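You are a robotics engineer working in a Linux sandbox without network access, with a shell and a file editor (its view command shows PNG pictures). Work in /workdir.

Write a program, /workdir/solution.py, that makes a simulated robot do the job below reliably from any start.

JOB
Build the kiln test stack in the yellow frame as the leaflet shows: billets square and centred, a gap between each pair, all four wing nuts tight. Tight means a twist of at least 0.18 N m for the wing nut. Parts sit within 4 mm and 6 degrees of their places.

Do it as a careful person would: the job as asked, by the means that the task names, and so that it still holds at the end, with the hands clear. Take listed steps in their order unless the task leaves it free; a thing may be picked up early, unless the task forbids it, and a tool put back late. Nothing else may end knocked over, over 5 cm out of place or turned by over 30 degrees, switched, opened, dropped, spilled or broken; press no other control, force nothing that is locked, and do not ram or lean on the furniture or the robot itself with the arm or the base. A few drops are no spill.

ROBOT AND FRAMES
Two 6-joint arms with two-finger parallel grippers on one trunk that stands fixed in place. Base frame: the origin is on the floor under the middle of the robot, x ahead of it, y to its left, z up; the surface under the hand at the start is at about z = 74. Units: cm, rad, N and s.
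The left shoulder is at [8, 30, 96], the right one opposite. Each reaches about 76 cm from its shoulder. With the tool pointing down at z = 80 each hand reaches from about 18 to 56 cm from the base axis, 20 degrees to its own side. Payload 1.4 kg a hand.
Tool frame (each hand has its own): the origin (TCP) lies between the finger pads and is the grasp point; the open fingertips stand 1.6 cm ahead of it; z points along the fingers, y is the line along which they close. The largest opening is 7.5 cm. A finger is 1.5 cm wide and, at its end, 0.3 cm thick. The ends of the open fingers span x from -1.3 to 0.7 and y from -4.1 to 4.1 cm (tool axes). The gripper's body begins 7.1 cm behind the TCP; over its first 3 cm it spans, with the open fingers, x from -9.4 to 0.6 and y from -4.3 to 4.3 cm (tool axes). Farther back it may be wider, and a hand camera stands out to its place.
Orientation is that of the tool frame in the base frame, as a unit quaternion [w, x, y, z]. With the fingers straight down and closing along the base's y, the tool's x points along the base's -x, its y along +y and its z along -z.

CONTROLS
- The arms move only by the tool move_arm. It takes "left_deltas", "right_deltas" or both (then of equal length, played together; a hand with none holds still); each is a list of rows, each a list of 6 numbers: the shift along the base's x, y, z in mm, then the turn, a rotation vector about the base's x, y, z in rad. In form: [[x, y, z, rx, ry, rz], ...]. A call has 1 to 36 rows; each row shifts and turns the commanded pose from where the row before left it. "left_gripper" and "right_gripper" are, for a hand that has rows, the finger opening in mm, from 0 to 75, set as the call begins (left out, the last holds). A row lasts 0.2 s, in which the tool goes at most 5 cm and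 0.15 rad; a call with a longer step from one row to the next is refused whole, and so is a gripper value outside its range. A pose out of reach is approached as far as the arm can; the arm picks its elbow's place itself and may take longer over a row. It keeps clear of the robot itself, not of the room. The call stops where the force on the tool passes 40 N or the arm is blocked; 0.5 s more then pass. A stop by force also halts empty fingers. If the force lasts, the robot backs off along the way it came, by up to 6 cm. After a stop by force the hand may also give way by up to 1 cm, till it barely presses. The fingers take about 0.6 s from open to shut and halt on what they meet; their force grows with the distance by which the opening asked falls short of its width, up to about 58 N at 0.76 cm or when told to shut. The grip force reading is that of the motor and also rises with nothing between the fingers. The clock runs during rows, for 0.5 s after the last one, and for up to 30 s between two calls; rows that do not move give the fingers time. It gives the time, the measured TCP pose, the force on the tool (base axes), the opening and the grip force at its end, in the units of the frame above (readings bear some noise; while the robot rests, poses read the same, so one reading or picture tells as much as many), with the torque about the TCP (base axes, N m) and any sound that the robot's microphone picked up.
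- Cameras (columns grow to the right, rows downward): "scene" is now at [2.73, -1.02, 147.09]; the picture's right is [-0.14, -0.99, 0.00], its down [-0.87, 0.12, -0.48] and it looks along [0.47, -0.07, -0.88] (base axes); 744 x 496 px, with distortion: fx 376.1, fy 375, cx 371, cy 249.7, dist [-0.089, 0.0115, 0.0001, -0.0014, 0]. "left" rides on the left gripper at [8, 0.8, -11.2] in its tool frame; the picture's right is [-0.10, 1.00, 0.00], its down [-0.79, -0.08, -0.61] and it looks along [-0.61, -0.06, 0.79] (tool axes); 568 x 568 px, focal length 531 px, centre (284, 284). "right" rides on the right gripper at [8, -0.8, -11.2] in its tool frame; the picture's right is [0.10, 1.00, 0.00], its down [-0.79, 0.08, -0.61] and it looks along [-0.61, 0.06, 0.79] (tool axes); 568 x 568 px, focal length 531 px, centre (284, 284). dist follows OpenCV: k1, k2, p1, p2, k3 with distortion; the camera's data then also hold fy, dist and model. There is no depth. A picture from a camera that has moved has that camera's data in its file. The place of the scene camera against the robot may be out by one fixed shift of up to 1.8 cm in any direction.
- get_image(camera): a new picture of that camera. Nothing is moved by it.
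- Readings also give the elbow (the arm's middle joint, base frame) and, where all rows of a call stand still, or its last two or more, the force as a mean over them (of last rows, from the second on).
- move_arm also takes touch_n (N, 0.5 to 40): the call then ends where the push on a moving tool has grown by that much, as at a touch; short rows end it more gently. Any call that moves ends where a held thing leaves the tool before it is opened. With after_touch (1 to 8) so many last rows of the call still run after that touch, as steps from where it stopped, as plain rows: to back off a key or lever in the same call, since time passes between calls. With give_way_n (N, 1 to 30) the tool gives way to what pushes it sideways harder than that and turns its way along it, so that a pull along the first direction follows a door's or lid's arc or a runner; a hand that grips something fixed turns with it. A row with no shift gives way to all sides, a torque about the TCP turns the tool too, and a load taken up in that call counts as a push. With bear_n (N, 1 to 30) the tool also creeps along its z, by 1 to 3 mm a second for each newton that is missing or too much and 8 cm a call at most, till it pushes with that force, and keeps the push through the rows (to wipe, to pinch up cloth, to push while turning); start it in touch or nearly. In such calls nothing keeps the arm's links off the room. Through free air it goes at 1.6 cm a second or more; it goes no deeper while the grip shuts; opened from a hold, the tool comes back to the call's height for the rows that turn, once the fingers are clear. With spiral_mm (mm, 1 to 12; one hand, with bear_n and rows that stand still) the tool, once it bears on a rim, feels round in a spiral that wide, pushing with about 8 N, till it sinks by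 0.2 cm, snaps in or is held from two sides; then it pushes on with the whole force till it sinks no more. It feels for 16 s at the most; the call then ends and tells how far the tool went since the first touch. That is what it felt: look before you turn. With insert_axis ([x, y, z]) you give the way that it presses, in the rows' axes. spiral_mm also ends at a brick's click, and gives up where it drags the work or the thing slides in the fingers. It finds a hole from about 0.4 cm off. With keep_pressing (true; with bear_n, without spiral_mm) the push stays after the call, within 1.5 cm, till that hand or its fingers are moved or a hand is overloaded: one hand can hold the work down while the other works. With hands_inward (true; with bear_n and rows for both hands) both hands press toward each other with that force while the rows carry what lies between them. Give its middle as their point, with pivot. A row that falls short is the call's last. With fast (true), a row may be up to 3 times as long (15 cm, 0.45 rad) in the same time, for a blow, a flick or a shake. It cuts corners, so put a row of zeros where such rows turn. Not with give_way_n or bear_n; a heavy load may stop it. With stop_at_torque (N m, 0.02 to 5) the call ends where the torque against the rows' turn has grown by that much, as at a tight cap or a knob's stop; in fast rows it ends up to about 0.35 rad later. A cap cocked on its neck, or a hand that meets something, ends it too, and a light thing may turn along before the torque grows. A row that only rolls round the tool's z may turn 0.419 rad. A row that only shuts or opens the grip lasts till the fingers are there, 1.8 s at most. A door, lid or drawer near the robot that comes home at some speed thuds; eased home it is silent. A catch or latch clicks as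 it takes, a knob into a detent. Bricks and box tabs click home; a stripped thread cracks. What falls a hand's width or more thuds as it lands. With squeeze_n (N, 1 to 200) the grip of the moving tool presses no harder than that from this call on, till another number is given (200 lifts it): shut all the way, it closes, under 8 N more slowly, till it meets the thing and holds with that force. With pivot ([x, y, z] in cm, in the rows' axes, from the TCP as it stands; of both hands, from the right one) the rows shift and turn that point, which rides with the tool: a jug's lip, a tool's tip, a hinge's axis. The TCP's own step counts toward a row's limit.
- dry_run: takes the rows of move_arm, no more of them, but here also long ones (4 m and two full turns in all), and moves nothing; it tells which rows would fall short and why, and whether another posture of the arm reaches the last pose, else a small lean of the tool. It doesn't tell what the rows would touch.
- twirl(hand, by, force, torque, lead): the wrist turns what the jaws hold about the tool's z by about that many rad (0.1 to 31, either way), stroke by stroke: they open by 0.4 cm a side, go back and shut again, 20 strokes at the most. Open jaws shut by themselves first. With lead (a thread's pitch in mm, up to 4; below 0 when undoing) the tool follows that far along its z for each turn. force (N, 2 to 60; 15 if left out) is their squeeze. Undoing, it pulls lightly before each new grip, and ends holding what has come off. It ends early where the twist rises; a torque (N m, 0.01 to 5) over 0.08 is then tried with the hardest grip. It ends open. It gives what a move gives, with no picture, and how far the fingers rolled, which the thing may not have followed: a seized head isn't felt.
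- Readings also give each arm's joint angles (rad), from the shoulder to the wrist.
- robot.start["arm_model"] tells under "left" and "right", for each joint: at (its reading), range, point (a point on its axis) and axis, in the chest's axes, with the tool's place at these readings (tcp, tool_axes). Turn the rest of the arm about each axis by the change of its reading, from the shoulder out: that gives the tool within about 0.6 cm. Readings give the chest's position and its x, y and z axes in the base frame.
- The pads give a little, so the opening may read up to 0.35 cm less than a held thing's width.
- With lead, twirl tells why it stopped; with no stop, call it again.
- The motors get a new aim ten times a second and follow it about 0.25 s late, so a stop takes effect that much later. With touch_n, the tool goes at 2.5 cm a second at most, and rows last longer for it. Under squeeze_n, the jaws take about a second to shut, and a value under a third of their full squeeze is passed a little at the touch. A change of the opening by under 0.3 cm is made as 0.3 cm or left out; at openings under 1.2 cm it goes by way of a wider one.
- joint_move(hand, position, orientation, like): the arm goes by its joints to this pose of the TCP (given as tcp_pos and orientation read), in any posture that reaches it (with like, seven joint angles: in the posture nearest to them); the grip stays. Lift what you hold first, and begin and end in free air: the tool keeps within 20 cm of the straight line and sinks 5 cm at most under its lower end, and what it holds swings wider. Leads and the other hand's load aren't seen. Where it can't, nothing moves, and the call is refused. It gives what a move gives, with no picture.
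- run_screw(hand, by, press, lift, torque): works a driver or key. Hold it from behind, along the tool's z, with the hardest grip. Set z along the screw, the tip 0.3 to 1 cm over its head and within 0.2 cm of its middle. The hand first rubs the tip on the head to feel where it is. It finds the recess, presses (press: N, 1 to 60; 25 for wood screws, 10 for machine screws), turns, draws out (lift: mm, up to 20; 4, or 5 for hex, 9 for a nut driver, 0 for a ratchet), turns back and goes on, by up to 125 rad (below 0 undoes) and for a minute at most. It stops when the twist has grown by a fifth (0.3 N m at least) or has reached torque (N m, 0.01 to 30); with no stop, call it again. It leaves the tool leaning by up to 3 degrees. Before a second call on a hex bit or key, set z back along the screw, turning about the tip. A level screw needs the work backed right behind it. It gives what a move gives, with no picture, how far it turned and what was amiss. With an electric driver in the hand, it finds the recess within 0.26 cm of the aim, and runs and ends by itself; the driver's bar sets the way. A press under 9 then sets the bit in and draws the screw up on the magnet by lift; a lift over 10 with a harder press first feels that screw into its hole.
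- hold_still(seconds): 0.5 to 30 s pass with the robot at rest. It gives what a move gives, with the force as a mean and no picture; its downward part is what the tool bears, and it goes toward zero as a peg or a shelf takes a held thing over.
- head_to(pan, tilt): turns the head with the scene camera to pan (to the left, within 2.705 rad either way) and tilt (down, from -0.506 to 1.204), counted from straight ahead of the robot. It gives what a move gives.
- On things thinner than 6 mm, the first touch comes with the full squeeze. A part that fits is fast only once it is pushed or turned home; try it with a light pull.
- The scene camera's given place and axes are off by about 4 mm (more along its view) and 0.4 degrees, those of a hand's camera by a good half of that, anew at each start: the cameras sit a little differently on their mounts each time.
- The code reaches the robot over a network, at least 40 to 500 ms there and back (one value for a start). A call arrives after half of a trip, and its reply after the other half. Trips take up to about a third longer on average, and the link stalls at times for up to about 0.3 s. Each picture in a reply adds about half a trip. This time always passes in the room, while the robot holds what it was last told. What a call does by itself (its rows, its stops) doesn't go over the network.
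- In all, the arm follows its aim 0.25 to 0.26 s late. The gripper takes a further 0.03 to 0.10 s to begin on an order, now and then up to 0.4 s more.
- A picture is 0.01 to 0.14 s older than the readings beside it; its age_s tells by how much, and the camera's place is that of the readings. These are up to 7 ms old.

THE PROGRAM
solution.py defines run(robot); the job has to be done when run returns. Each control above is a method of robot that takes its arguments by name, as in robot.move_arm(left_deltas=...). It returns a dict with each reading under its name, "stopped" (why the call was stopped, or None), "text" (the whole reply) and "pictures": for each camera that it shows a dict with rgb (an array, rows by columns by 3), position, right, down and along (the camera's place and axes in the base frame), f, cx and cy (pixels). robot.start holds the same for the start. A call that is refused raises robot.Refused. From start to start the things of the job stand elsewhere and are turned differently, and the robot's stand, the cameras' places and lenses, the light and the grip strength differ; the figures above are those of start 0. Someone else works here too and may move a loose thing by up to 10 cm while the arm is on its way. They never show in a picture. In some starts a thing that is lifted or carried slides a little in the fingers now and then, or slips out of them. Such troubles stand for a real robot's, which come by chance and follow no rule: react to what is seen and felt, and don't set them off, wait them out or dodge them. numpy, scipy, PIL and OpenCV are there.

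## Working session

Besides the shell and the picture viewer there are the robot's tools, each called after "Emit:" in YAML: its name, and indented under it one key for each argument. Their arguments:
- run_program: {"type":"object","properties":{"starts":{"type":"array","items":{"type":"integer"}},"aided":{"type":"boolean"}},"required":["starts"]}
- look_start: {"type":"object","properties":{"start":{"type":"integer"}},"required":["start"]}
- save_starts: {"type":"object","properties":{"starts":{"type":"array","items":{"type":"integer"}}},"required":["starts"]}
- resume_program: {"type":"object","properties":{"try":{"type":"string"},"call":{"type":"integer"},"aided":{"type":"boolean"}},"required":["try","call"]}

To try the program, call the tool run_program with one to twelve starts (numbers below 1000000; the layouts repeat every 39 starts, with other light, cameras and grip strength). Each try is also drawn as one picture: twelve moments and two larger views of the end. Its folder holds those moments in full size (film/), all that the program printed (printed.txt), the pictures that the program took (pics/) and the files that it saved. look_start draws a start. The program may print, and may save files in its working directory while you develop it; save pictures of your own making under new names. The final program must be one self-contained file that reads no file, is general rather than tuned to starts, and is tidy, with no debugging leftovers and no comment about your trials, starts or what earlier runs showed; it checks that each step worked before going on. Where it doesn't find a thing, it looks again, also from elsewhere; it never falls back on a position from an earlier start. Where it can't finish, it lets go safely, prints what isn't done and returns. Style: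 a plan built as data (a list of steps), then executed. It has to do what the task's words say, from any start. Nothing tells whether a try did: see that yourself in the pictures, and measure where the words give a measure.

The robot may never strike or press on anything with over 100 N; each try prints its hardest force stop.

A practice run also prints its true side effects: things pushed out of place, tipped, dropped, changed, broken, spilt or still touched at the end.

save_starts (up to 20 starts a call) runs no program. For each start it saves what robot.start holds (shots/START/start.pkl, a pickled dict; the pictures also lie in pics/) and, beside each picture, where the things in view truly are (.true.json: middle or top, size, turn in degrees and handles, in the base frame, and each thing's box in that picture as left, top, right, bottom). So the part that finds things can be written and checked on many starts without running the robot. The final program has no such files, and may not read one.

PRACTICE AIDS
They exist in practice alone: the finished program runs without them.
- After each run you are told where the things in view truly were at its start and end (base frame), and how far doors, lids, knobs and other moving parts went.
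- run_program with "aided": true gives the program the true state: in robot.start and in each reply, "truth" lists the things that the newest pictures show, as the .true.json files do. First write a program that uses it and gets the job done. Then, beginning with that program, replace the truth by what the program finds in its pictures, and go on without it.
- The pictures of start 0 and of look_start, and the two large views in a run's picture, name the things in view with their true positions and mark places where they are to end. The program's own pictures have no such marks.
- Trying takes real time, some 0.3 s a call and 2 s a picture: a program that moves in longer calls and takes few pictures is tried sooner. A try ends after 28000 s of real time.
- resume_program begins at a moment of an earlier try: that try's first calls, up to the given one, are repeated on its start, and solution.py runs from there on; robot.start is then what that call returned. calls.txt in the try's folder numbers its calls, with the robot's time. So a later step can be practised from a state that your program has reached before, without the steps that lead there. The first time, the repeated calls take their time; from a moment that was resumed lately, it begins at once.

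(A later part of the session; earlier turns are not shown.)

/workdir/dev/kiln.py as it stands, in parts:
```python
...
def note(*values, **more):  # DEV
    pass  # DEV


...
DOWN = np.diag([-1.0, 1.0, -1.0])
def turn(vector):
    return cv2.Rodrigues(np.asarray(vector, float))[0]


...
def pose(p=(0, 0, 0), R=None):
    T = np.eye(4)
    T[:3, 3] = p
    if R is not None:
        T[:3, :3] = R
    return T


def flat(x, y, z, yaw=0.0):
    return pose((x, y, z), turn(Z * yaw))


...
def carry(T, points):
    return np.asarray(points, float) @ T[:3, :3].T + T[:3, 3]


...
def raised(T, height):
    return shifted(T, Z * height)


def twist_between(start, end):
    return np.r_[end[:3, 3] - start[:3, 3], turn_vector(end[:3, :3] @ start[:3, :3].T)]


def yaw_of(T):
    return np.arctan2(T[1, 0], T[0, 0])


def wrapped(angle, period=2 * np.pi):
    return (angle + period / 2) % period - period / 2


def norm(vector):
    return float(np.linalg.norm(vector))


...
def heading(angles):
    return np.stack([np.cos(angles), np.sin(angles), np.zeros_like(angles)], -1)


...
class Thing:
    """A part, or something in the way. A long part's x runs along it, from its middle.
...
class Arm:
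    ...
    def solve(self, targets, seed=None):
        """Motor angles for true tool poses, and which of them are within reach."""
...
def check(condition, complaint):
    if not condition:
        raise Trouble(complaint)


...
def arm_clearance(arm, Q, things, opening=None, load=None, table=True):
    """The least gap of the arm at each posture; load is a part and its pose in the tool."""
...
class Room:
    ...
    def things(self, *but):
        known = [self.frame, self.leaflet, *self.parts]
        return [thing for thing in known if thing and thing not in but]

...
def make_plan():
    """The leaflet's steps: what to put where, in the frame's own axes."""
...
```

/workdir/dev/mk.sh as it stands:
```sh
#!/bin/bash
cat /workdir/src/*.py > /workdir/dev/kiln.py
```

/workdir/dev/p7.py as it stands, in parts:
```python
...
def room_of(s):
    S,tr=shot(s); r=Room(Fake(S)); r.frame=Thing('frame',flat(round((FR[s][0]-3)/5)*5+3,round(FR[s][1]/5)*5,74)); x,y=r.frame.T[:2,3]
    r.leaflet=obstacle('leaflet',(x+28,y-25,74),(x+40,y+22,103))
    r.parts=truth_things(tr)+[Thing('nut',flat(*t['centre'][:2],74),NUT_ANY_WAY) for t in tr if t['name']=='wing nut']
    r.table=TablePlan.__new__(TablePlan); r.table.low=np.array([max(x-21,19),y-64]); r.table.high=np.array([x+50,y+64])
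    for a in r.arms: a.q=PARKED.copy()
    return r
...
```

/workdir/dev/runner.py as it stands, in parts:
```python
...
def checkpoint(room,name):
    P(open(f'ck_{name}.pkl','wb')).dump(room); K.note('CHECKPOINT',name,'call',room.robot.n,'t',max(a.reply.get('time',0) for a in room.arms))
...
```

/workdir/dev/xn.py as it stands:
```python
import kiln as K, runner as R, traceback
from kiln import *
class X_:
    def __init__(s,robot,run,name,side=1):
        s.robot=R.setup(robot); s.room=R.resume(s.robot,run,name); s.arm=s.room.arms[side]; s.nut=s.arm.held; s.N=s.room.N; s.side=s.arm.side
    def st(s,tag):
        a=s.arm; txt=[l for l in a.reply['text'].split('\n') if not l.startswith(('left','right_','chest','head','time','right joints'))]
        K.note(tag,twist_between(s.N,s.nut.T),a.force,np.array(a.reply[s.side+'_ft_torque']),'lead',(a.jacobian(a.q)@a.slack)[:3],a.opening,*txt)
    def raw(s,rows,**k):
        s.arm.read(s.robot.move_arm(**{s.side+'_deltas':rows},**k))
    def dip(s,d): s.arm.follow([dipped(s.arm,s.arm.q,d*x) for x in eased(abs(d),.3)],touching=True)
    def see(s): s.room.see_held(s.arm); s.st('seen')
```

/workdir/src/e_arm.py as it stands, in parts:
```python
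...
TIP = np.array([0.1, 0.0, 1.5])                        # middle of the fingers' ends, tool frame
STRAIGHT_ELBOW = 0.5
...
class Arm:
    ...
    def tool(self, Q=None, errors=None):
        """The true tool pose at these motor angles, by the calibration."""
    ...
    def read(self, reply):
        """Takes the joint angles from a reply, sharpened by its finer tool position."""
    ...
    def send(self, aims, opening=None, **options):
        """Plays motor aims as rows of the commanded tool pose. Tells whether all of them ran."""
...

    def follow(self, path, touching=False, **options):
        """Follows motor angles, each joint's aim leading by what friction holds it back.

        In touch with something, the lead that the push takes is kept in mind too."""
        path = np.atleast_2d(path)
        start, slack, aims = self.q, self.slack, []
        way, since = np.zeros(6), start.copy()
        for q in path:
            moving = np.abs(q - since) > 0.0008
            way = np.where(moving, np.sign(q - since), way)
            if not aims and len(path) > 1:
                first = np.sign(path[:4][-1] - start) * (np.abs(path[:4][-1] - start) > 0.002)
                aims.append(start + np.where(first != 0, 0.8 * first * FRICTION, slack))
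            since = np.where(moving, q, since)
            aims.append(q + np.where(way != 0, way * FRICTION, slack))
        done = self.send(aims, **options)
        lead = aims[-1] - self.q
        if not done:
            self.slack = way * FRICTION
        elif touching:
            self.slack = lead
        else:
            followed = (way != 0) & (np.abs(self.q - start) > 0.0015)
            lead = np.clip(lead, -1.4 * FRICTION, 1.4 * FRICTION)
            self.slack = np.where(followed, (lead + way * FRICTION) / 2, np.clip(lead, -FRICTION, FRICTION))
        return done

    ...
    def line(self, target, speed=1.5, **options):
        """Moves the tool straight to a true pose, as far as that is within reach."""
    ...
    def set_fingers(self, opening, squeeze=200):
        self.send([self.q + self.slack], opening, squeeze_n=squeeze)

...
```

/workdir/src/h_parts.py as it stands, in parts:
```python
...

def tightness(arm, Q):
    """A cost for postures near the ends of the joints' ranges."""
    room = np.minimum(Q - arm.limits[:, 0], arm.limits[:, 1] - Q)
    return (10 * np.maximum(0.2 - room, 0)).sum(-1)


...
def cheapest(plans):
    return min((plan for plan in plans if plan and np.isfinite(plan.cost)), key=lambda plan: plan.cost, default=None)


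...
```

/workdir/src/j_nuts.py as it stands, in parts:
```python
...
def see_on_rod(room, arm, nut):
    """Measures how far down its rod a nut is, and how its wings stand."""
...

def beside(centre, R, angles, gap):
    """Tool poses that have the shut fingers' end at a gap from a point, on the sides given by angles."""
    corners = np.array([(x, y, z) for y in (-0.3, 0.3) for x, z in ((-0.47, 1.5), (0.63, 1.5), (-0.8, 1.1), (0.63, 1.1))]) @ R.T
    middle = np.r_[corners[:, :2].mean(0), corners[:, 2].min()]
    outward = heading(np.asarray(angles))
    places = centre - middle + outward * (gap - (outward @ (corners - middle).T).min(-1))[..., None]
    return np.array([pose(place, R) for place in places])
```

```bash
cd /workdir; cat runs/023*/notes.txt | cut -c1-300
```

```text
5 settle 2 0.08
6 grip [0.00 0.00 -0.81 | 0.0 0.0 -42.7] [0.60 0.40 -0.30] [0.03 0.02 -0.01] lead [-0.08 0.11 0.11] 3.89
7 K 0 (22.28 -11.31 7.53 -6.88 -21.56 6.87) (-1.68 0.01 0.05 0.07 0.51 -0.23)
8 K 0 (-24.28 -10.03 4.44 -4.01 2.64 -5.02) (1.41 -0.10 -0.27 -0.21 -0.34 0.15)
9 K 1 (6.72 26.71 6.10 -4.20 4.06 -7.05) (-0.38 -0.99 -0.50 0.42 0.05 -0.02)
10 K 1 (6.43 -36.26 -4.97 4.56 3.11 -1.01) (-0.21 1.31 0.52 -0.64 -0.05 -0.01)
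11 K 2 (4.33 16.81 25.72 21.85 3.29 -1.17) (-0.04 -1.54 -1.87 -0.28 -0.11 0.05)
12 K 2 (3.79 -14.85 -38.00 -9.64 -0.38 -0.65) (-0.17 2.54 3.27 0.71 0.03 0.04)
13 K 3 (3.89 -14.27 10.45 62.02 0.98 -0.64) (0.04 0.20 -0.57 -0.76 -0.03 0.05)
14 K 3 (2.99 -9.46 4.69 -79.00 -2.86 -1.60) (-0.04 -0.14 0.56 0.77 -0.09 0.02)
15 K 4 (3.11 -9.63 4.88 -6.31 65.35 -2.75) (0.38 -0.37 -0.24 0.14 -0.46 0.07)
16 K 4 (5.06 -8.05 3.64 -1.48 -75.26 -0.26) (-0.27 -0.00 0.14 0.03 0.54 -0.01)
20 turn 108.84 lag -0.75 Mz 0.040 [3.50 1.70 2.30] 3.89
25 turn 154.67 lag -149.88 Mz 0.000 [-0.60 0.50 0.20] 0.00 right hand out of reach, approached as far as the arm can: row 2 (row 2: joint 6 at its end (1 is at the shoulder); short by 0.3 cm and 0.07 rad)
28 turn 288.84 lag -0.11 Mz 0.040 [0.80 0.90 0.80] 0.00
33 turn 334.67 lag -149.43 Mz 0.020 [0.30 0.20 0.40] 0.00 right hand out of reach, approached as far as the arm can: row 2 (row 2: joint 6 at its end (1 is at the shoulder); short by 0.3 cm and 0.07 rad)
36 turn 468.84 lag -0.25 Mz 0.020 [-0.90 0.00 2.90] 0.00
41 fit right (frame) 0.95 146 0.64 [-0.01 -0.02 0.00 | -0.1 0.0 -0.0]
41 on rod 0.00 (0.00 0) [0.00 0.00 -0.30] 0.00 <1>
44 turn 491.76 lag -178.86 Mz 0.020 [0.30 0.20 0.50] 0.00 right hand out of reach, approached as far as the arm can: row 4 (row 4: joint 6 at its end (1 is at the shoulder); short by 0.3 cm and 0.07 rad)
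45 turn 514.67 lag -0.68 Mz 0.000 [-5.20 0.70 1.60] 0.00
46 turn 537.59 lag 0.54 Mz 0.040 [-6.90 0.80 3.50] 0.00
47 turn 560.51 lag -0.13 Mz 0.010 [-8.30 1.10 3.60] 0.00
48 turn 583.43 lag -1.25 Mz 0.060 [-1.70 -0.70 0.80] 0.00
49 turn 606.35 lag -0.68 Mz 0.000 [1.70 0.80 -0.40] 0.00
50 turn 629.27 lag -0.45 Mz 0.030 [3.00 0.60 -0.30] 0.00
51 turn 648.84 lag -0.64 Mz 0.060 [4.40 0.40 0.20] 0.00
55 turn 671.76 lag 0.90 Mz 0.010 [-4.70 1.20 1.70] 0.00
56 turn 694.67 lag -0.10 Mz 0.090 [-10.30 4.20 1.20] 0.00
57 turn 717.59 lag -0.54 Mz 0.000 [-0.90 -1.50 0.40] 0.00
58 turn 740.51 lag 0.29 Mz 0.050 [3.80 0.30 0.50] 0.00
59 turn 763.43 lag -0.44 Mz 0.030 [7.20 -0.70 2.20] 0.00
60 turn 786.35 lag -0.93 Mz 0.030 [10.30 -1.30 1.50] 0.00
61 turn 809.27 lag 0.40 Mz 0.100 [7.10 5.00 -2.20] 0.00
62 turn 828.84 lag -0.92 Mz 0.110 [4.70 7.70 -0.50] 0.00
66 turn 851.76 lag 0.24 Mz 0.030 [-3.30 -1.60 1.00] 0.00
67 turn 874.67 lag 0.56 Mz 0.050 [-3.80 0.80 0.00] 0.00
68 turn 897.59 lag -0.57 Mz 0.050 [-5.50 1.60 -2.10] 0.00
69 turn 920.51 lag -0.50 Mz 0.020 [-6.10 4.10 -1.70] 0.00
70 turn 943.43 lag -0.42 Mz 0.020 [0.10 0.40 -0.80] 0.00
71 turn 966.35 lag -0.42 Mz 0.050 [2.10 -0.40 1.10] 0.00
72 turn 989.27 lag -1.04 Mz 0.060 [5.70 -4.30 2.30] 0.00
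73 turn 1008.84 lag -0.18 Mz 0.080 [4.00 1.60 -0.10] 0.00
76 on rod 0.00 (0.00 0) [0.00 0.00 -0.30] 0.00 <2>
78 turn 1031.76 lag 0.96 Mz 0.030 [-1.90 0.30 -0.10] 0.00
79 turn 1054.67 lag -0.02 Mz 0.020 [-4.60 0.70 -2.20] 0.00
80 turn 1077.59 lag -0.62 Mz 0.020 [-6.20 2.10 -2.30] 0.00
81 turn 1100.51 lag -0.23 Mz 0.020 [-6.00 4.60 -3.20] 0.00
82 turn 1123.43 lag -1.17 Mz -0.050 [-0.50 -0.60 0.10] 0.00
83 turn 1146.35 lag -0.29 Mz 0.000 [2.50 -1.40 1.00] 0.00
84 turn 1169.27 lag -1.11 Mz 0.030 [4.60 -5.50 3.30] 0.00
85 turn 1188.84 lag -0.20 Mz 0.030 [4.10 0.50 0.80] 0.00
89 turn 1211.76 lag 0.11 Mz 0.020 [-2.20 -0.30 0.20] 0.00
90 turn 1234.67 lag -0.18 Mz 0.020 [-3.10 0.80 -0.50] 0.00
91 turn 1257.59 lag -0.45 Mz 0.020 [-5.00 3.70 -0.40] 0.00
92 turn 1280.51 lag -0.80 Mz -0.010 [-0.50 0.60 0.00] 0.00
93 turn 1303.43 lag 0.01 Mz 0.060 [1.00 0.30 0.30] 0.00
94 turn 1326.35 lag 0.15 Mz 0.010 [1.70 -1.40 1.70] 0.00
95 turn 1349.27 lag -0.76 Mz 0.000 [1.30 -4.50 4.00] 0.00
96 turn 1368.84 lag -0.80 Mz 0.010 [0.80 -5.00 5.90] 0.00 heard: thud
100 turn 1391.76 lag 0.80 Mz 0.000 [-2.00 0.00 -1.00] 0.00
101 turn 1414.67 lag -0.08 Mz 0.010 [-2.70 0.70 -1.10] 0.00
102 turn 1437.59 lag -0.29 Mz 0.050 [-3.80 2.60 -1.20] 0.00
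103 turn 1460.51 lag -0.14 Mz -0.010 [-2.90 2.50 -1.10] 0.00
104 turn 1483.43 lag -0.24 Mz 0.000 [-2.90 4.00 -0.50] 0.00
105 turn 1506.35 lag -0.98 Mz -0.050 [0.20 0.70 -0.60] 0.00
106 turn 1529.27 lag -0.15 Mz 0.000 [1.80 -2.00 2.60] 0.00
107 turn 1548.84 lag -0.79 Mz 0.030 [1.10 -3.80 4.20] 0.00
110 fit right (frame) 0.87 131 3.45 [-0.00 -0.05 -0.02 | -0.1 0.0 -0.0]
110 on rod 0.12 (0.29 70) [0.02 -0.16 -0.10] 53.56 <3>
112 turn 1571.76 lag 0.64 Mz 0.030 [-1.80 -1.20 -0.20] 0.00
113 turn 1594.67 lag 0.05 Mz 0.050 [-3.30 1.60 -1.90] 0.00
114 turn 1617.59 lag -0.26 Mz 0.010 [-3.60 2.00 -1.90] 0.00
115 turn 1640.51 lag -0.06 Mz 0.050 [-4.40 2.50 -1.20] 0.00
116 turn 1663.43 lag -0.35 Mz 0.010 [-2.30 2.60 1.10] 0.00
117 turn 1686.35 lag -0.41 Mz 0.000 [1.10 0.50 0.30] 0.00
118 turn 1709.27 lag -0.56 Mz 0.020 [1.10 -0.30 0.60] 0.00
119 turn 1728.84 lag -0.74 Mz 0.020 [2.40 -2.10 0.70] 0.00
124 turn 1751.76 lag -175.78 Mz 0.000 [-0.50 0.80 -0.20] 0.00 right hand out of reach, approached as far as the arm can: row 3 (row 3: joint 6 at its end (1 is at the shoulder); short by 0.4 cm and 0.087 rad)
125 turn 1774.67 lag -0.56 Mz 0.030 [-2.20 1.10 -0.50] 0.00
126 turn 1797.59 lag -0.03 Mz 0.000 [-2.50 1.10 -0.50] 0.00
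127 turn 1820.51 lag 0.02 Mz -0.010 [-1.60 0.60 0.40] 0.00
128 turn 1843.43 lag -0.25 Mz -0.010 [-1.80 1.40 -0.50] 0.00
129 turn 1866.35 lag -0.58 Mz 0.020 [0.20 2.20 0.00] 0.00
130 turn 1889.27 lag -0.07 Mz 0.010 [2.20 1.20 0.20] 0.00
131 turn 1908.84 lag -0.72 Mz 0.000 [2.70 0.30 1.20] 0.00
135 turn 1931.76 lag 1.11 Mz 0.000 [-1.20 0.00 0.20] 0.00
136 turn 1954.67 lag -0.06 Mz 0.010 [-1.80 0.60 -0.20] 0.00
137 turn 1977.59 lag -0.41 Mz 0.000 [-2.70 1.10 -1.70] 0.00
138 turn 2000.51 lag -0.36 Mz 0.050 [-4.10 2.00 -2.20] 0.00
139 turn 2023.43 lag -0.18 Mz -0.020 [-1.50 3.50 -0.90] 0.00
140 turn 2046.35 lag -0.39 Mz 0.040 [1.00 0.80 -0.30] 0.00
141 turn 2069.27 lag -0.14 Mz 0.010 [3.00 -0.90 0.80] 0.00
142 turn 2088.84 lag -0.66 Mz -0.010 [1.70 -0.90 2.20] 0.00
145 fit right (frame) 0.91 119 3.53 [-0.01 -0.05 -0.02 | -0.1 0.0 -0.0]
145 on rod 0.10 (0.16 43) [0.04 0.01 0.00] 43.06 <4>
147 turn 2111.76 lag 1.32 Mz 0.060 [-1.70 -1.00 -1.10] 0.00
148 turn 2134.67 lag -0.02 Mz -0.010 [-1.60 0.20 -1.00] 0.00
149 turn 2157.59 lag -0.15 Mz 0.020 [-3.80 1.10 -2.70] 0.00
150 turn 2180.51 lag -0.12 Mz 0.010 [-3.30 1.90 -1.70] 0.00
151 turn 2203.43 lag -0.31 Mz 0.020 [-0.90 2.10 -0.40] 0.00
152 turn 2226.35 lag -0.22 Mz -0.020 [0.40 2.90 -0.20] 0.00
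153 turn 2249.27 lag -0.65 Mz -0.010 [1.70 1.80 0.70] 0.00
154 turn 2268.84 lag -0.09 Mz -0.010 [1.50 0.60 1.90] 0.00
158 turn 2291.76 lag 1.02 Mz 0.010 [-1.90 0.50 -1.10] 0.00
159 turn 2314.67 lag 0.05 Mz 0.010 [-3.10 0.80 -0.60] 0.00
160 turn 2337.59 lag 0.14 Mz 0.060 [-3.90 0.90 -0.50] 0.00
161 turn 2360.51 lag -0.43 Mz 0.000 [-3.30 2.40 -0.90] 0.00
162 turn 2383.43 lag -0.36 Mz 0.030 [0.20 3.70 0.80] 0.00
163 turn 2406.35 lag -0.60 Mz -0.020 [0.50 1.20 0.10] 0.00
164 turn 2429.27 lag -0.18 Mz 0.030 [2.60 -1.20 0.80] 0.00
165 turn 2448.84 lag -0.68 Mz 0.030 [2.60 -2.10 1.10] 0.00
169 turn 2471.76 lag 0.65 Mz 0.050 [-2.50 -0.20 -0.50] 0.00
170 turn 2494.67 lag -0.03 Mz 0.040 [-3.00 1.50 -1.20] 0.00
171 turn 2517.59 lag 0.04 Mz 0.010 [-3.60 0.60 -0.50] 0.00
172 turn 2540.51 lag -0.64 Mz 0.030 [-3.00 1.80 0.40] 0.00
173 turn 2563.43 lag -0.19 Mz 0.030 [-2.00 3.80 0.40] 0.00
174 turn 2586.35 lag -0.49 Mz 0.010 [2.10 -0.70 -0.50] 0.00
175 turn 2609.27 lag -0.30 Mz 0.010 [3.00 -0.20 1.00] 0.00
176 turn 2628.84 lag -0.51 Mz 0.020 [2.30 -2.30 1.00] 0.00
179 fit right (frame) 0.93 127 0.69 [-0.00 -0.02 -0.01 | -0.1 0.0 -0.0]
179 on rod 0.10 (0.21 69) [0.04 0.06 1.45] 140.78 <5>
184 turn 2808.84 lag -0.16 Mz 0.020 [2.00 1.40 0.00] 0.00
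188 CHECKPOINT seated call 188 t 1153.70
```

```bash
cd /workdir/dev; cat > n5.py <<'E'
from p7 import *
def stacked(s):
    r=room_of(s); r.parts=[]
    for f,kind,T in make_plan()[:12]:
        p=Thing(kind,r.frame.T@T); p.placed=True; r.parts.append(p)
    return r
def windows(r,arm,rod,pitch,roll=0):
    bearing=np.arctan2(*(rod-arm.points[0])[1::-1]); sw=np.radians(np.arange(-125,126,5))
    T=[]
    for a in sw:
        R=turn(Z*(bearing+a))@turn(-Y*pitch)@turn(X*roll)@DOWN
        T.append([pose(rod+Z*h-R@TIP,R) for h in(.7,1.5)])
    Q,ok=arm.solve(T); ok=ok.all(1)&(Q[...,2]>STRAIGHT_ELBOW+.08).all(1)
    if ok.any(): ok[ok]=arm_clearance(arm,Q[ok],[t for t in r.things() if t.kind!='frame'],5.4).min(1)>0.05
    best=(0,0,0); i=0
    for k,g in itertools.groupby(ok):
        n=len(list(g))
        if k and (n-1)*5>best[0]: best=((n-1)*5,round(np.degrees(sw[i])),round(np.degrees(sw[i+n-1])))
        i+=n
    return best
if __name__=='__main__':
  seen=set()
  for s in range(39):
    r=stacked(s); key=tuple(r.frame.T[:2,3])
    if key in seen: continue
    seen.add(key); o=''
    for sx,sy in((-1,1),(-1,-1),(1,1),(1,-1)):
        rod=carry(r.frame.T,(sx*ROD_X,sy*ROD_Y,14.8)); o+=' |'
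        for arm in r.arms:
            w=[(windows(r,arm,rod,p)[0],-p) for p in(0,.15,.3,.45,.6,.75,.9)]
            b=max(w); o+=' %s%2.0f:%3d@%.2f'%(arm.side[0],norm((rod-arm.points[0])[:2]),b[0],-b[1])
    print('%2d %3d %3d'%(s,*key),o,flush=True)
E
python n5.py
```

```text
 0  38 -10  | l41:240@0.00 r36:240@0.00 | l53:140@0.75 r27:240@0.00 | l52:150@0.90 r48:160@0.30 | l62: 90@0.90 r42:240@0.00
 1  38 -15  | l45:230@0.15 r32:240@0.00 | l57:120@0.90 r25:240@0.00 | l55:130@0.90 r46:230@0.15 | l66: 50@0.90 r41:240@0.00
 2  43  10  | l32:240@0.00 r55:130@0.90 | l39:240@0.00 r44:230@0.15 | l47:220@0.15 r65: 60@0.90 | l53:140@0.75 r56:130@0.90
 3  48  -5  | l44:230@0.15 r47:230@0.15 | l54:140@0.90 r38:240@0.00 | l57:120@0.90 r60:110@0.90 | l65: 60@0.90 r53:140@0.90
 4  33  -5  | l34:240@0.00 r37:240@0.00 | l46:230@0.15 r26:240@0.00 | l45:230@0.15 r48:185@0.15 | l55:130@0.90 r40:240@0.00
 6  43  -5  | l40:240@0.00 r43:240@0.00 | l51:150@0.60 r34:240@0.00 | l53:140@0.75 r55:130@0.90 | l62: 90@0.90 r49:160@0.30
 7  43 -15  | l48:180@0.15 r36:240@0.00 | l59:110@0.90 r30:240@0.00 | l59:110@0.90 r50:150@0.45 | l69:  0@0.00 r46:230@0.15
 8  43 -20  | l52:150@0.75 r33:240@0.00 | l64: 70@0.90 r29:240@0.00 | l62: 90@0.90 r48:160@0.30 | l73:  0@0.00 r45:230@0.15
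11  43   0  | l37:240@0.00 r47:220@0.15 | l47:220@0.15 r37:240@0.00 | l51:150@0.60 r58:110@0.90 | l58:110@0.90 r51:150@0.60
14  43 -10  | l44:230@0.15 r39:240@0.00 | l55:130@0.90 r32:240@0.00 | l56:130@0.90 r53:140@0.75 | l65: 60@0.90 r47:210@0.15
15  48 -15  | l51:150@0.60 r40:240@0.00 | l62: 90@0.90 r35:240@0.00 | l63: 80@0.90 r55:130@0.90 | l72:  0@0.00 r51:150@0.60
17  33 -15  | l42:240@0.00 r29:240@0.00 | l55:100@0.60 r20:250@0.00 | l52:150@0.90 r42:240@0.00 | l63: 80@0.90 r36:240@0.00
18  38   0  | l33:240@0.00 r44:230@0.15 | l44:230@0.15 r33:240@0.00 | l46:230@0.15 r55:130@0.75 | l55:130@0.75 r46:230@0.15
20  48 -10  | l47:200@0.15 r43:240@0.00 | l58:120@0.90 r36:240@0.00 | l60:100@0.90 r57:120@0.90 | l69:  0@0.00 r52:150@0.90
22  33 -10  | l38:240@0.00 r33:240@0.00 | l51:150@0.60 r23:250@0.00 | l48:160@0.30 r44:230@0.15 | l59:110@0.90 r38:240@0.00
25  38 -20  | l49:160@0.45 r29:240@0.00 | l62: 90@0.90 r24:240@0.00 | l59:110@0.90 r44:230@0.15 | l70:  0@0.00 r40:240@0.00
35  38   5  | l30:240@0.00 r48:160@0.30 | l40:240@0.00 r37:240@0.00 | l44:230@0.15 r58:110@0.90 | l51:150@0.75 r49:160@0.45
```

```bash
cd /workdir; python - <<'E'
p='src/j_nuts.py'; s=open(p).read()
s=s[:s.index("def beside(")]
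s+='''def wrenching(nut, facing, pitch):
    """The tool pose that has the fingers on both sides of a nut on its rod."""
    R = turn(Z * facing) @ turn(-Y * pitch) @ DOWN
    corner = nut.T[:3, 3] + 0.3 * Z - (0.63 - 0.8 * pitch) * heading(facing)
    return pose(corner - R @ (0.63, 0, TIP[2]), R)


class Stance:
    """How one arm turns a nut: its pitch, the facing at which strokes end, and how long they are."""

    def __init__(self, cost, arm, pitch, end, stroke):
        self.cost, self.arm, self.pitch, self.end, self.stroke = cost, arm, pitch, end, stroke


def plan_stance(room, nut):
    stances = []
    step = np.pi / 24
    others = room.things(nut, room.frame)
    for arm, pitch in itertools.product(room.arms, (0, 0.15, 0.3, 0.45, 0.6, 0.75, 0.9)):
        facings = bearing_of(arm, nut.T) + step * np.arange(-15, 16)
        Q, reached = arm.solve([[raised(wrenching(nut, facing, pitch), up) for up in (-0.7, 3)] for facing in facings])
        usable = reached.all(1) & (Q[..., 2] > STRAIGHT_ELBOW + 0.1).all(1)
        if usable.any():
            usable[usable] = arm_clearance(arm, Q[usable, 0], others, 5.4) > -0.2
        costs = np.where(usable, tightness(arm, Q).max(1), np.inf)
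        for stroke, extra in ((np.pi, 0.0), (np.pi / 2, 3.0)):
            count = round(stroke / step) + 3
            for first in range(len(facings) - count + 1):
                cost = costs[first:first + count].max() + 0.02 * abs(first + count // 2 - 15)
                stances.append(Stance(cost + extra + 4 * pitch, arm, pitch, facings[first + 1], stroke))
    return cheapest(stances)


def swing(arm, nut, pitch, start, end, wait, speed=0.14, **options):
    """Turns the hand about a nut from one facing to another, after some still rows for the fingers."""
    facings = np.linspace(start, end, int(abs(end - start) / speed) + 2)
    path, reached = arm.solve([wrenching(nut, facing, pitch) for facing in facings])
    check(reached.all(), "the stroke is out of reach")
    return arm.follow(path[1:], wait=wait, **options)


def facing_of(T):
    return np.arctan2(-T[0, 1], T[1, 1])


'''
open(p,'w').write(s)
p='src/e_arm.py'; s=open(p).read()
s=s.replace("def follow(self, path, touching=False, **options):","def follow(self, path, touching=False, wait=0, **options):")
s=s.replace("        done = self.send(aims, **options)\n        lead = aims[-1] - self.q","        done = self.send([start + slack] * wait + aims, **options)\n        lead = aims[-1] - self.q")
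open(p,'w').write(s)
p='src/h_parts.py'; s=open(p).read()
s=s.replace('''def tightness(arm, Q):''','''def bearing_of(arm, T):
    return np.arctan2(*(T[:3, 3] - arm.points[0])[1::-1])


def tightness(arm, Q):''')
open(p,'w').write(s)
E
bash dev/mk.sh
cat > solution.py <<'E'
import sys; sys.path.insert(0,'/workdir/dev')
from xn import *
def run(robot):
    x=X_(robot,'021','spun'); room=x.room; note=K.note
    nut=x.nut=[p for p in room.parts if p.kind=='nut' and p.placed][0]
    try:
        s=plan_stance(room,nut); arm=s.arm; note('stance',arm.side,s.pitch,np.degrees(s.end),np.degrees(s.stroke))
        s.stroke=np.pi/2; s.end+=.8; s.pitch=.3
        f=s.end+s.stroke-(s.end+s.stroke-yaw_of(nut.T))%(np.pi/2)
        if f<s.end+.2: f+=np.pi/2
        arm.set_fingers(5.4); arm.line(raised(wrenching(nut,f,s.pitch),2.6)); arm.line(wrenching(nut,f,s.pitch))
        total=0; stop=False
        def log(tag):
            txt=[l for l in arm.reply['text'].split('\n') if not l.startswith(('left','right_','chest','head','time','right joints'))]
            note(tag,np.degrees(total),twist_between(wrenching(nut,f,s.pitch),arm.tool()),'Mz %.3f'%arm.reply['right_ft_torque'][2],arm.force,arm.opening,arm.reply['time'],*txt)
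        for stroke in range(30):
            first=True
            while f>s.end+.01:
                d=min(f-s.end,2 if nut.T[2,3]>88.8+.13 else .3)
                ok=swing(arm,nut,s.pitch,f,f-d,4*first,opening=0,squeeze_n=40); first=False
                f-=d; total+=d; nut.T=raised(nut.T,-.125*d/6.283)@flat(0,0,0,-d); log('turn')
                check(ok and arm.opening>1,'lost')
                if arm.reply['right_ft_torque'][2]>.12: stop=True; break
            if stop: break
            check(swing(arm,nut,s.pitch,f,f+s.stroke,3,opening=5.4),'back'); f+=s.stroke
            if stroke%4==3:
                arm.line(raised(wrenching(nut,f,s.pitch),2.6)); check(see_on_rod(room,arm,nut),'unseen'); arm.line(wrenching(nut,f,s.pitch))
                note('rel yaw',np.degrees(wrapped(f-yaw_of(nut.T),np.pi/2)))
                check(stroke<7 or nut.T[2,3]<88.8+.62,'no advance')
        room.s=s; room.f=f
        R.checkpoint(room,'seated')
    except Exception:
        print(traceback.format_exc()[-600:])
E
```

```text
(no output)
```

Emit:
resume_program:
  try: "021_start39"
  call: 354

```text
start 39: the program ran to its end; ended at 937 s after 85 calls; force stops 0; side effects: stack nut4 is still touched; picture: runs/024_start39/film.png
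truly, at the start (base frame, cm): red-ended billet middle [32.0, 7.5, 75.5], turned 10.0 degrees; red-ended billet middle [34.4, -36.1, 75.5], turned 1.0 degrees; drilled sticker middle [48.9, 15.4, 74.8], turned -2.0 degrees; drilled sticker middle [51.6, -31.9, 74.8], turned -158.0 degrees; green-ended billet middle [31.9, -26.4, 75.2], turned -2.0 degrees; green-ended billet middle [33.9, 25.5, 75.2], turned 12.0 degrees; drilled sticker middle [65.3, 19.7, 74.8], turned -108.0 degrees; drilled sticker middle [61.2, -32.6, 74.8], turned -2.0 degrees; blue-ended billet middle [35.0, 16.1, 74.9], turned 0.0 degrees; blue-ended billet middle [37.5, -46.1, 74.9], turned 3.0 degrees; clamp bar middle [53.5, -10.7, 74.9], turned 3.0 degrees; clamp bar middle [60.6, -4.3, 74.9], turned -3.0 degrees; wing nut middle [27.3, 35.6, 74.8], turned -12.0 degrees; wing nut middle [52.9, 36.2, 74.8], turned -112.0 degrees; wing nut middle [24.2, -54.9, 74.8], turned 59.0 degrees; wing nut middle [38.5, -52.4, 75.1], turned -8.0 degrees
truly, at the end (base frame, cm): red-ended billet middle [34.3, -9.9, 78.1], turned -90.0 degrees; red-ended billet middle [41.7, -10.2, 78.1], turned 90.0 degrees; drilled sticker middle [38.0, -2.9, 80.4], turned 90.0 degrees; drilled sticker middle [37.9, -17.0, 80.4], turned -90.0 degrees; green-ended billet middle [41.7, -10.5, 82.4], turned 90.0 degrees; green-ended billet middle [34.4, -9.8, 82.4], turned -90.0 degrees; drilled sticker middle [38.1, -3.0, 84.4], turned -90.0 degrees; drilled sticker middle [37.9, -17.0, 84.4], turned -90.0 degrees; blue-ended billet middle [34.2, -10.0, 86.1], turned -90.0 degrees; blue-ended billet middle [41.7, -10.1, 86.1], turned 90.0 degrees; clamp bar middle [38.0, -2.9, 87.9], turned -90.0 degrees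; clamp bar middle [38.1, -17.0, 87.9], turned 89.0 degrees; wing nut middle [27.3, 35.6, 74.8], turned -12.0 degrees; wing nut middle [52.9, 36.2, 74.8], turned -112.0 degrees; wing nut middle [24.2, -54.9, 74.8], turned 59.0 degrees; wing nut middle [29.8, -17.0, 89.9], turned -147.0 degrees
Traceback (most recent call last):
  File "solution.py", line 22, in run
    check(ok and arm.opening>1,'lost')
    ~~~~~^^^^^^^^^^^^^^^^^^^^^^^^^^^^^
  File "/workdir/dev/kiln.py", line 1002, in check
    raise Trouble(complaint)
kiln.Trouble: lost
```

```bash
cd /workdir; cat runs/024*/notes.txt | grep -v 'fit right' | cut -c1-200
```

```text
0 stance right 0 -63.24 180.00
4 turn 52.73 [0.04 -0.05 -0.17 | 0.1 0.2 0.2] Mz 0.050 [0.40 -0.30 -1.20] 3.91 693.40
6 turn 142.73 [0.12 -0.07 -0.05 | -0.1 0.2 0.2] Mz 0.040 [0.70 -1.50 -0.10] 1.60 702.70
8 turn 232.73 [0.10 -0.05 -0.06 | 0.0 0.1 -0.4] Mz 0.050 [-0.10 0.70 0.10] 3.91 711.10
10 turn 322.73 [0.10 -0.07 0.08 | -0.1 -0.4 -0.3] Mz 0.020 [-0.10 0.00 0.70] 1.60 720.10
13 on rod 0.53 (0.94 257) [-0.00 0.05 0.54] 162.02 <1>
14 rel yaw 0.58
15 turn 412.73 [0.04 -0.02 -0.06 | 0.1 0.2 -0.4] Mz 0.050 [0.00 -0.30 0.30] 3.91 732.70
17 turn 502.73 [0.10 -0.04 -0.02 | -0.1 0.2 -0.0] Mz 0.040 [-1.80 -1.60 0.50] 1.60 741.90
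19 turn 592.73 [0.06 -0.03 0.01 | 0.0 0.1 -0.1] Mz 0.020 [-0.40 -0.30 0.30] 3.91 750.30
21 turn 682.73 [0.08 -0.02 0.05 | -0.4 0.0 -0.3] Mz 0.020 [-0.30 -0.40 0.60] 1.60 759.50
24 on rod 0.51 (0.94 254) [0.00 0.04 0.43] 161.77 <2>
25 rel yaw 0.82
26 turn 772.73 [-0.02 -0.00 -0.08 | -0.0 0.1 -0.0] Mz 0.020 [0.10 -1.70 -1.40] 3.91 772.30
28 turn 862.73 [0.10 -0.06 -0.04 | -0.4 0.3 -0.2] Mz 0.030 [-0.30 -0.80 -0.90] 1.60 781.90
30 turn 952.73 [0.15 -0.05 0.10 | 0.2 0.3 -0.6] Mz 0.010 [-1.40 -2.90 1.20] 3.91 791.00
32 turn 1042.73 [0.02 0.00 0.05 | -0.3 -0.0 -0.1] Mz 0.000 [-0.70 -1.40 -0.10] 1.60 800.40
35 on rod 0.50 (0.93 219) [0.01 0.04 0.32] 161.38 <3>
36 rel yaw 1.21
37 turn 1132.73 [-0.06 0.02 -0.11 | -0.1 0.7 -0.2] Mz 0.030 [-0.60 -0.60 -1.70] 3.91 812.90
39 turn 1222.73 [0.21 -0.07 0.11 | -0.2 -0.4 -0.1] Mz 0.040 [0.00 0.10 0.50] 1.60 822.10
41 turn 1312.73 [0.08 -0.04 0.02 | 0.3 0.3 -0.2] Mz 0.020 [-0.30 -0.50 0.60] 3.91 830.80
43 turn 1402.73 [0.08 -0.06 0.06 | -0.3 0.2 0.0] Mz -0.020 [0.30 -0.50 0.20] 1.60 840.00
46 on rod 0.51 (0.94 222) [0.01 0.04 0.21] 159.74 <4>
47 rel yaw 2.86
48 turn 1492.73 [0.05 -0.03 -0.14 | -0.1 0.2 -0.2] Mz -0.020 [-0.40 -1.00 -2.70] 3.91 852.50
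50 turn 1582.73 [0.03 -0.03 0.03 | -0.0 0.1 -0.3] Mz 0.040 [-0.60 -1.20 -0.60] 1.60 862.40
52 turn 1672.73 [0.12 -0.06 0.05 | 0.1 0.2 -0.3] Mz 0.010 [-1.90 -2.40 -0.40] 3.91 870.80
54 turn 1689.92 [0.03 -0.03 0.04 | 0.2 -0.3 0.2] Mz 0.070 [2.40 0.20 -0.80] 1.58 878.00
55 turn 1707.11 [0.04 -0.03 0.05 | -0.1 -0.1 0.0] Mz 0.040 [1.40 1.00 0.00] 1.58 879.40
56 turn 1724.30 [0.04 -0.02 0.01 | -0.1 -0.2 -0.0] Mz 0.070 [-0.80 -1.20 -0.50] 1.58 880.80
57 turn 1741.49 [0.02 -0.04 0.02 | -0.2 -0.2 -0.1] Mz 0.050 [-0.60 -1.60 -0.70] 1.58 882.20
58 turn 1758.68 [0.04 -0.04 0.02 | -0.0 -0.2 0.2] Mz 0.070 [0.20 -0.90 -0.60] 1.58 883.60
59 turn 1762.73 [0.03 -0.01 0.00 | -0.2 0.3 -0.4] Mz 0.000 [-1.00 -1.70 0.60] 1.58 884.40
62 on rod 0.55 (0.94 219) [0.01 0.03 0.07] 157.43 <5>
63 rel yaw 5.17
64 turn 1779.92 [-0.04 -0.10 -0.08 | 0.3 -0.0 -0.1] Mz 0.030 [2.20 -0.20 0.00] 3.91 895.10
65 turn 1797.11 [-0.05 -0.09 -0.07 | -0.2 0.4 -0.4] Mz -0.010 [2.10 -0.90 -0.70] 3.91 896.60
66 turn 1814.30 [-0.09 -0.05 -0.12 | -0.0 0.4 -0.0] Mz 0.010 [0.30 -3.30 -0.90] 3.91 898.00
67 turn 1831.49 [-0.09 -0.02 -0.11 | -0.2 0.4 0.0] Mz 0.040 [0.60 -1.60 -3.00] 3.91 899.40
68 turn 1848.68 [-0.06 0.02 -0.10 | -0.4 0.5 -0.2] Mz 0.050 [-0.90 -2.50 -3.40] 3.91 900.80
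69 turn 1852.73 [-0.02 -0.06 -0.07 | -0.3 0.0 -0.1] Mz -0.010 [1.50 1.70 -4.70] 3.91 901.60
71 turn 1869.92 [0.14 0.11 0.29 | 1.0 -0.2 -0.1] Mz 0.020 [1.20 0.20 0.70] 1.58 909.00
72 turn 1887.11 [0.19 0.08 0.28 | 0.4 -0.1 -0.0] Mz 0.050 [0.30 1.20 0.80] 1.58 910.40
73 turn 1904.30 [0.23 0.04 0.22 | 0.1 -0.4 0.2] Mz 0.030 [-1.50 -1.60 3.10] 1.58 911.80
74 turn 1921.49 [0.24 -0.01 0.22 | 0.1 -0.4 -0.0] Mz 0.020 [-0.40 -0.50 4.10] 1.58 913.20
75 turn 1938.68 [0.23 -0.08 0.22 | 0.0 -0.6 0.0] Mz 0.040 [0.10 -1.60 4.40] 1.58 914.60
76 turn 1942.73 [0.23 -0.05 0.20 | -0.0 -0.4 -0.1] Mz 0.050 [-2.20 -2.00 6.80] 1.58 915.50
78 turn 1959.92 [-0.45 -0.47 -0.49 | -1.5 0.7 0.9] Mz 0.060 [-0.70 -1.60 -0.30] 3.91 923.00
79 turn 1977.11 [-0.56 -0.40 -0.49 | -0.9 0.9 -0.9] Mz 0.000 [-0.20 -1.80 -2.00] 3.91 924.40
80 turn 1994.30 [-0.62 -0.25 -0.48 | -1.0 0.9 -0.4] Mz -0.020 [-0.90 -2.10 -3.50] 3.91 925.80
81 turn 2011.49 [-0.65 -0.09 -0.45 | -1.5 1.0 0.4] Mz 0.000 [-0.70 -2.90 -5.70] 3.91 927.20
82 turn 2028.68 [-0.62 0.14 -0.42 | -1.9 1.0 0.5] Mz 0.050 [-2.80 -2.60 -6.60] 3.91 928.60
83 turn 2032.73 [-0.55 0.14 -0.36 | -1.1 0.9 1.0] Mz 0.050 [-3.50 0.20 -7.70] 3.91 929.40
85 turn 2049.92 [1.62 0.32 0.65 | 1.1 -3.2 -0.1] Mz 0.020 [1.70 -0.90 0.10] 0.00 937.00
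```

```bash
cd /workdir; python - <<'E'
p='src/j_nuts.py'; s=open(p).read()
s=s.replace("return arm.follow(path[1:], wait=wait, **options)","return arm.follow(path[1:], touching=True, wait=wait, **options)")
open(p,'w').write(s)
E
bash dev/mk.sh
cat > solution.py <<'E'
import sys; sys.path.insert(0,'/workdir/dev')
from xn import *
def run(robot):
    x=X_(robot,'021','spun'); room=x.room; note=K.note
    nut=x.nut=[p for p in room.parts if p.kind=='nut' and p.placed][0]
    try:
        s=plan_stance(room,nut); arm=s.arm; arm.read(robot.start); arm.slack=np.zeros(6)
        s.stroke=np.pi/2; s.end+=.8; s.pitch=.3
        see_on_rod(room,arm,nut)
        f=s.end+s.stroke-(s.end+s.stroke-yaw_of(nut.T)+.2)%(np.pi/2)+.2
        arm.line(raised(wrenching(nut,f,s.pitch),2.)); arm.line(wrenching(nut,f,s.pitch))
        total=0; stop=False; M=0
        def log(tag):
            txt=[l for l in arm.reply['text'].split('\n') if not l.startswith(('left','right_','chest','head','time','right joints'))]
            note(tag,np.degrees(total),twist_between(wrenching(nut,f,s.pitch),arm.tool()),'Mz %.3f'%arm.reply['right_ft_torque'][2],'J6 %.3f'%(10*arm.slack[5]),arm.force,arm.opening,arm.reply['time'],*txt)
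            return any('crack' in t for t in txt)
        for stroke in range(8):
            first=True
            while f>s.end+.01:
                d=min(f-s.end,2 if total<4.5 else .2 if M<.1 else .08)
                ok=swing(arm,nut,s.pitch,f,f-d,1*first,opening=0,squeeze_n=200); first=False
                f-=d; total+=d; stop=log('turn'); M=arm.reply['right_ft_torque'][2]
                if M>.1 and not hasattr(room,'ck'): room.ck=1; room.s=s; room.f=f; R.checkpoint(room,'seated')
                check(ok and arm.opening>1,'lost')
                if M>2.5 or stop: stop=True; break
            if stop: break
            check(swing(arm,nut,s.pitch,f,f+s.stroke,1,opening=5.4),'back'); f+=s.stroke
        arm.set_fingers(5.4); arm.line(raised(arm.tool(),2.6)); see_on_rod(room,arm,nut)
    except Exception:
        print(traceback.format_exc()[-600:])
E
```

```text
(no output)
```

Emit:
resume_program:
  try: "024_start39"
  call: 416

```text
start 39: the program ran to its end; ended at 965 s after 44 calls; force stops 0; side effects: stack nut4 is still touched; picture: runs/025_start39/film.png
truly, at the start (base frame, cm): red-ended billet middle [32.0, 7.5, 75.5], turned 10.0 degrees; red-ended billet middle [34.4, -36.1, 75.5], turned 1.0 degrees; drilled sticker middle [48.9, 15.4, 74.8], turned -2.0 degrees; drilled sticker middle [51.6, -31.9, 74.8], turned -158.0 degrees; green-ended billet middle [31.9, -26.4, 75.2], turned -2.0 degrees; green-ended billet middle [33.9, 25.5, 75.2], turned 12.0 degrees; drilled sticker middle [65.3, 19.7, 74.8], turned -108.0 degrees; drilled sticker middle [61.2, -32.6, 74.8], turned -2.0 degrees; blue-ended billet middle [35.0, 16.1, 74.9], turned 0.0 degrees; blue-ended billet middle [37.5, -46.1, 74.9],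 turned 3.0 degrees; clamp bar middle [53.5, -10.7, 74.9], turned 3.0 degrees; clamp bar middle [60.6, -4.3, 74.9], turned -3.0 degrees; wing nut middle [27.3, 35.6, 74.8], turned -12.0 degrees; wing nut middle [52.9, 36.2, 74.8], turned -112.0 degrees; wing nut middle [24.2, -54.9, 74.8], turned 59.0 degrees; wing nut middle [38.5, -52.4, 75.1], turned -8.0 degrees
truly, at the end (base frame, cm): red-ended billet middle [34.3, -9.9, 78.1], turned -90.0 degrees; red-ended billet middle [41.7, -10.2, 78.1], turned 90.0 degrees; drilled sticker middle [38.0, -2.9, 80.4], turned 90.0 degrees; drilled sticker middle [38.0, -17.0, 80.4], turned -90.0 degrees; green-ended billet middle [41.7, -10.4, 82.4], turned 90.0 degrees; green-ended billet middle [34.4, -9.8, 82.4], turned -90.0 degrees; drilled sticker middle [38.1, -3.0, 84.4], turned -90.0 degrees; drilled sticker middle [38.0, -17.0, 84.4], turned -90.0 degrees; blue-ended billet middle [34.3, -9.9, 86.1], turned -90.0 degrees; blue-ended billet middle [41.8, -10.1, 86.1], turned 90.0 degrees; clamp bar middle [38.0, -2.9, 87.9], turned -90.0 degrees; clamp bar middle [37.9, -17.1, 88.3], turned 90.0 degrees; wing nut middle [27.3, 35.6, 74.8], turned -12.0 degrees; wing nut middle [52.9, 36.2, 74.8], turned -112.0 degrees; wing nut middle [24.2, -54.9, 74.8], turned 59.0 degrees; wing nut middle [29.8, -17.0, 89.8], turned 8.0 degrees
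Traceback (most recent call last):
  File "solution.py", line 24, in run
    check(ok and arm.opening>1,'lost')
    ~~~~~^^^^^^^^^^^^^^^^^^^^^^^^^^^^^
  File "/workdir/dev/kiln.py", line 1002, in check
    raise Trouble(complaint)
kiln.Trouble: lost
```

```bash
cd /workdir; cat runs/025*/notes.txt | grep -v 'fit right' | cut -c1-200
```

```text
1 on rod 0.54 (0.94 215) [0.01 0.02 0.07] 157.77 <1>
4 turn 85.17 [-0.00 -0.03 -0.08 | 0.2 0.2 -0.3] Mz 0.050 J6 0.023 [-0.70 -0.90 0.10] 3.88 897.90
6 turn 175.17 [0.01 -0.04 -0.08 | 0.1 0.2 -0.1] Mz 0.040 J6 0.065 [-0.60 -1.00 -0.40] 1.57 905.40
8 turn 265.17 [-0.04 -0.05 -0.06 | 0.2 0.3 -0.5] Mz 0.040 J6 0.008 [-0.20 -0.10 0.10] 3.86 912.60
10 turn 276.63 [0.01 0.06 0.03 | 0.4 -0.0 0.3] Mz 0.040 J6 0.110 [-0.10 0.40 -1.90] 1.57 918.20
11 turn 288.09 [0.05 -0.03 0.03 | 0.4 -0.1 0.2] Mz 0.060 J6 0.118 [1.30 1.00 -2.20] 1.57 919.40
12 turn 299.55 [0.03 0.01 0.04 | 0.2 -0.2 -0.1] Mz 0.030 J6 0.048 [1.40 1.00 -1.30] 1.57 920.60
13 turn 311.01 [0.01 0.00 -0.00 | 0.1 -0.0 -0.1] Mz 0.060 J6 0.042 [0.40 -0.30 -0.40] 1.57 921.80
14 turn 322.47 [0.08 -0.01 0.01 | -0.1 0.2 0.1] Mz 0.060 J6 0.083 [-0.50 -1.10 -0.60] 1.57 923.00
15 turn 333.93 [0.07 -0.01 -0.00 | -0.1 0.1 0.1] Mz 0.000 J6 0.081 [0.90 -0.40 0.00] 1.57 924.30
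16 turn 345.39 [0.09 -0.06 -0.01 | -0.0 0.1 0.5] Mz 0.030 J6 0.176 [-0.30 -1.50 -0.20] 1.57 925.50
17 turn 355.17 [0.08 -0.07 -0.02 | -0.2 0.0 -0.0] Mz -0.010 J6 0.075 [-1.60 -0.60 0.30] 1.57 926.70
19 turn 366.63 [0.02 0.01 0.04 | 0.4 0.1 0.5] Mz 0.060 J6 0.165 [0.20 1.10 -0.20] 3.86 932.00
20 turn 378.09 [0.05 -0.02 0.04 | 0.2 -0.0 0.5] Mz 0.050 J6 0.159 [0.10 -0.10 -0.30] 3.86 933.20
21 turn 389.55 [0.05 -0.02 0.03 | 0.3 -0.0 0.4] Mz 0.100 J6 0.144 [0.30 0.40 -0.60] 3.86 934.40
22 turn 394.13 [0.04 -0.01 0.02 | 0.2 -0.0 0.5] Mz 0.040 J6 0.158 [0.50 -0.20 -1.70] 3.86 935.20
23 turn 405.59 [0.01 -0.01 -0.02 | 0.1 -0.0 0.1] Mz 0.040 J6 0.071 [1.50 -0.60 2.40] 3.86 936.40
24 turn 417.05 [0.06 -0.03 0.01 | 0.2 0.1 0.4] Mz 0.050 J6 0.148 [-1.30 0.10 -0.40] 3.86 937.60
25 turn 428.51 [0.06 -0.01 0.00 | -0.0 0.3 -0.0] Mz 0.100 J6 0.069 [-0.20 -1.90 -0.30] 3.86 938.90
26 turn 433.09 [0.05 -0.01 0.03 | -0.0 -0.0 -0.2] Mz 0.050 J6 0.032 [0.80 -0.50 -1.80] 3.86 939.70
27 turn 444.55 [0.06 -0.03 0.01 | -0.1 0.1 -0.2] Mz 0.070 J6 0.039 [0.80 -3.40 -0.20] 3.86 940.90
28 turn 445.17 [0.05 -0.03 0.03 | 0.0 0.1 0.2] Mz 0.010 J6 0.117 [1.30 -0.20 0.50] 3.86 941.70
30 turn 456.63 [-0.01 -0.10 0.00 | 0.2 0.2 0.2] Mz 0.070 J6 0.132 [1.60 0.90 0.20] 1.57 947.00
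31 turn 468.09 [-0.04 -0.07 0.00 | 0.3 -0.1 0.5] Mz 0.060 J6 0.160 [1.30 0.40 0.30] 1.57 948.20
32 turn 479.55 [-0.03 -0.07 0.01 | 0.2 0.1 0.4] Mz 0.080 J6 0.157 [1.40 -0.10 -0.70] 1.57 949.50
33 turn 491.01 [-0.03 -0.07 0.00 | 0.2 0.0 0.3] Mz 0.070 J6 0.130 [2.00 1.10 -0.40] 1.57 950.70
34 turn 502.47 [-0.05 -0.06 -0.03 | 0.0 0.1 0.2] Mz 0.080 J6 0.103 [-0.50 -2.20 0.10] 1.57 951.90
35 turn 513.93 [-0.00 -0.07 -0.04 | -0.0 0.3 0.1] Mz 0.090 J6 0.092 [-0.80 -1.50 0.30] 1.57 953.10
36 turn 525.39 [-0.02 -0.04 -0.05 | 0.2 0.2 0.3] Mz 0.070 J6 0.135 [0.00 0.30 -0.10] 1.57 954.30
37 turn 535.17 [-0.02 -0.00 -0.07 | 0.1 0.2 -0.2] Mz 0.040 J6 0.030 [-0.60 -0.50 0.40] 1.57 955.50
39 turn 546.63 [0.03 -0.06 0.05 | 0.1 0.1 0.3] Mz 0.080 J6 0.142 [1.40 0.60 -1.40] 3.86 960.70
40 turn 558.09 [0.12 -0.11 0.02 | -0.1 -0.6 4.5] Mz 0.730 J6 0.862 [1.90 -0.70 0.20] 3.86 961.90
40 CHECKPOINT seated call 40 t 961.90
41 turn 562.67 [0.18 -0.04 0.03 | -0.1 -0.8 4.5] Mz 0.690 J6 0.848 [2.70 -0.60 -0.70] 3.86 962.70
42 turn 567.26 [0.19 0.01 0.05 | -0.1 -0.6 3.1] Mz 0.420 J6 0.593 [2.20 0.00 -0.50] 3.84 963.50
43 turn 571.84 [0.20 0.03 0.06 | -0.0 -0.5 2.1] Mz 0.290 J6 0.416 [2.10 -0.60 0.10] 3.77 964.30
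44 turn 576.42 [-0.27 -0.26 0.19 | -0.3 0.2 -0.3] Mz -0.020 J6 0.050 [-0.40 0.80 1.60] 1.46 965.40 stopped in row 1 (right hand): the held thing left the tool; the commanded pose is now the measured o
```

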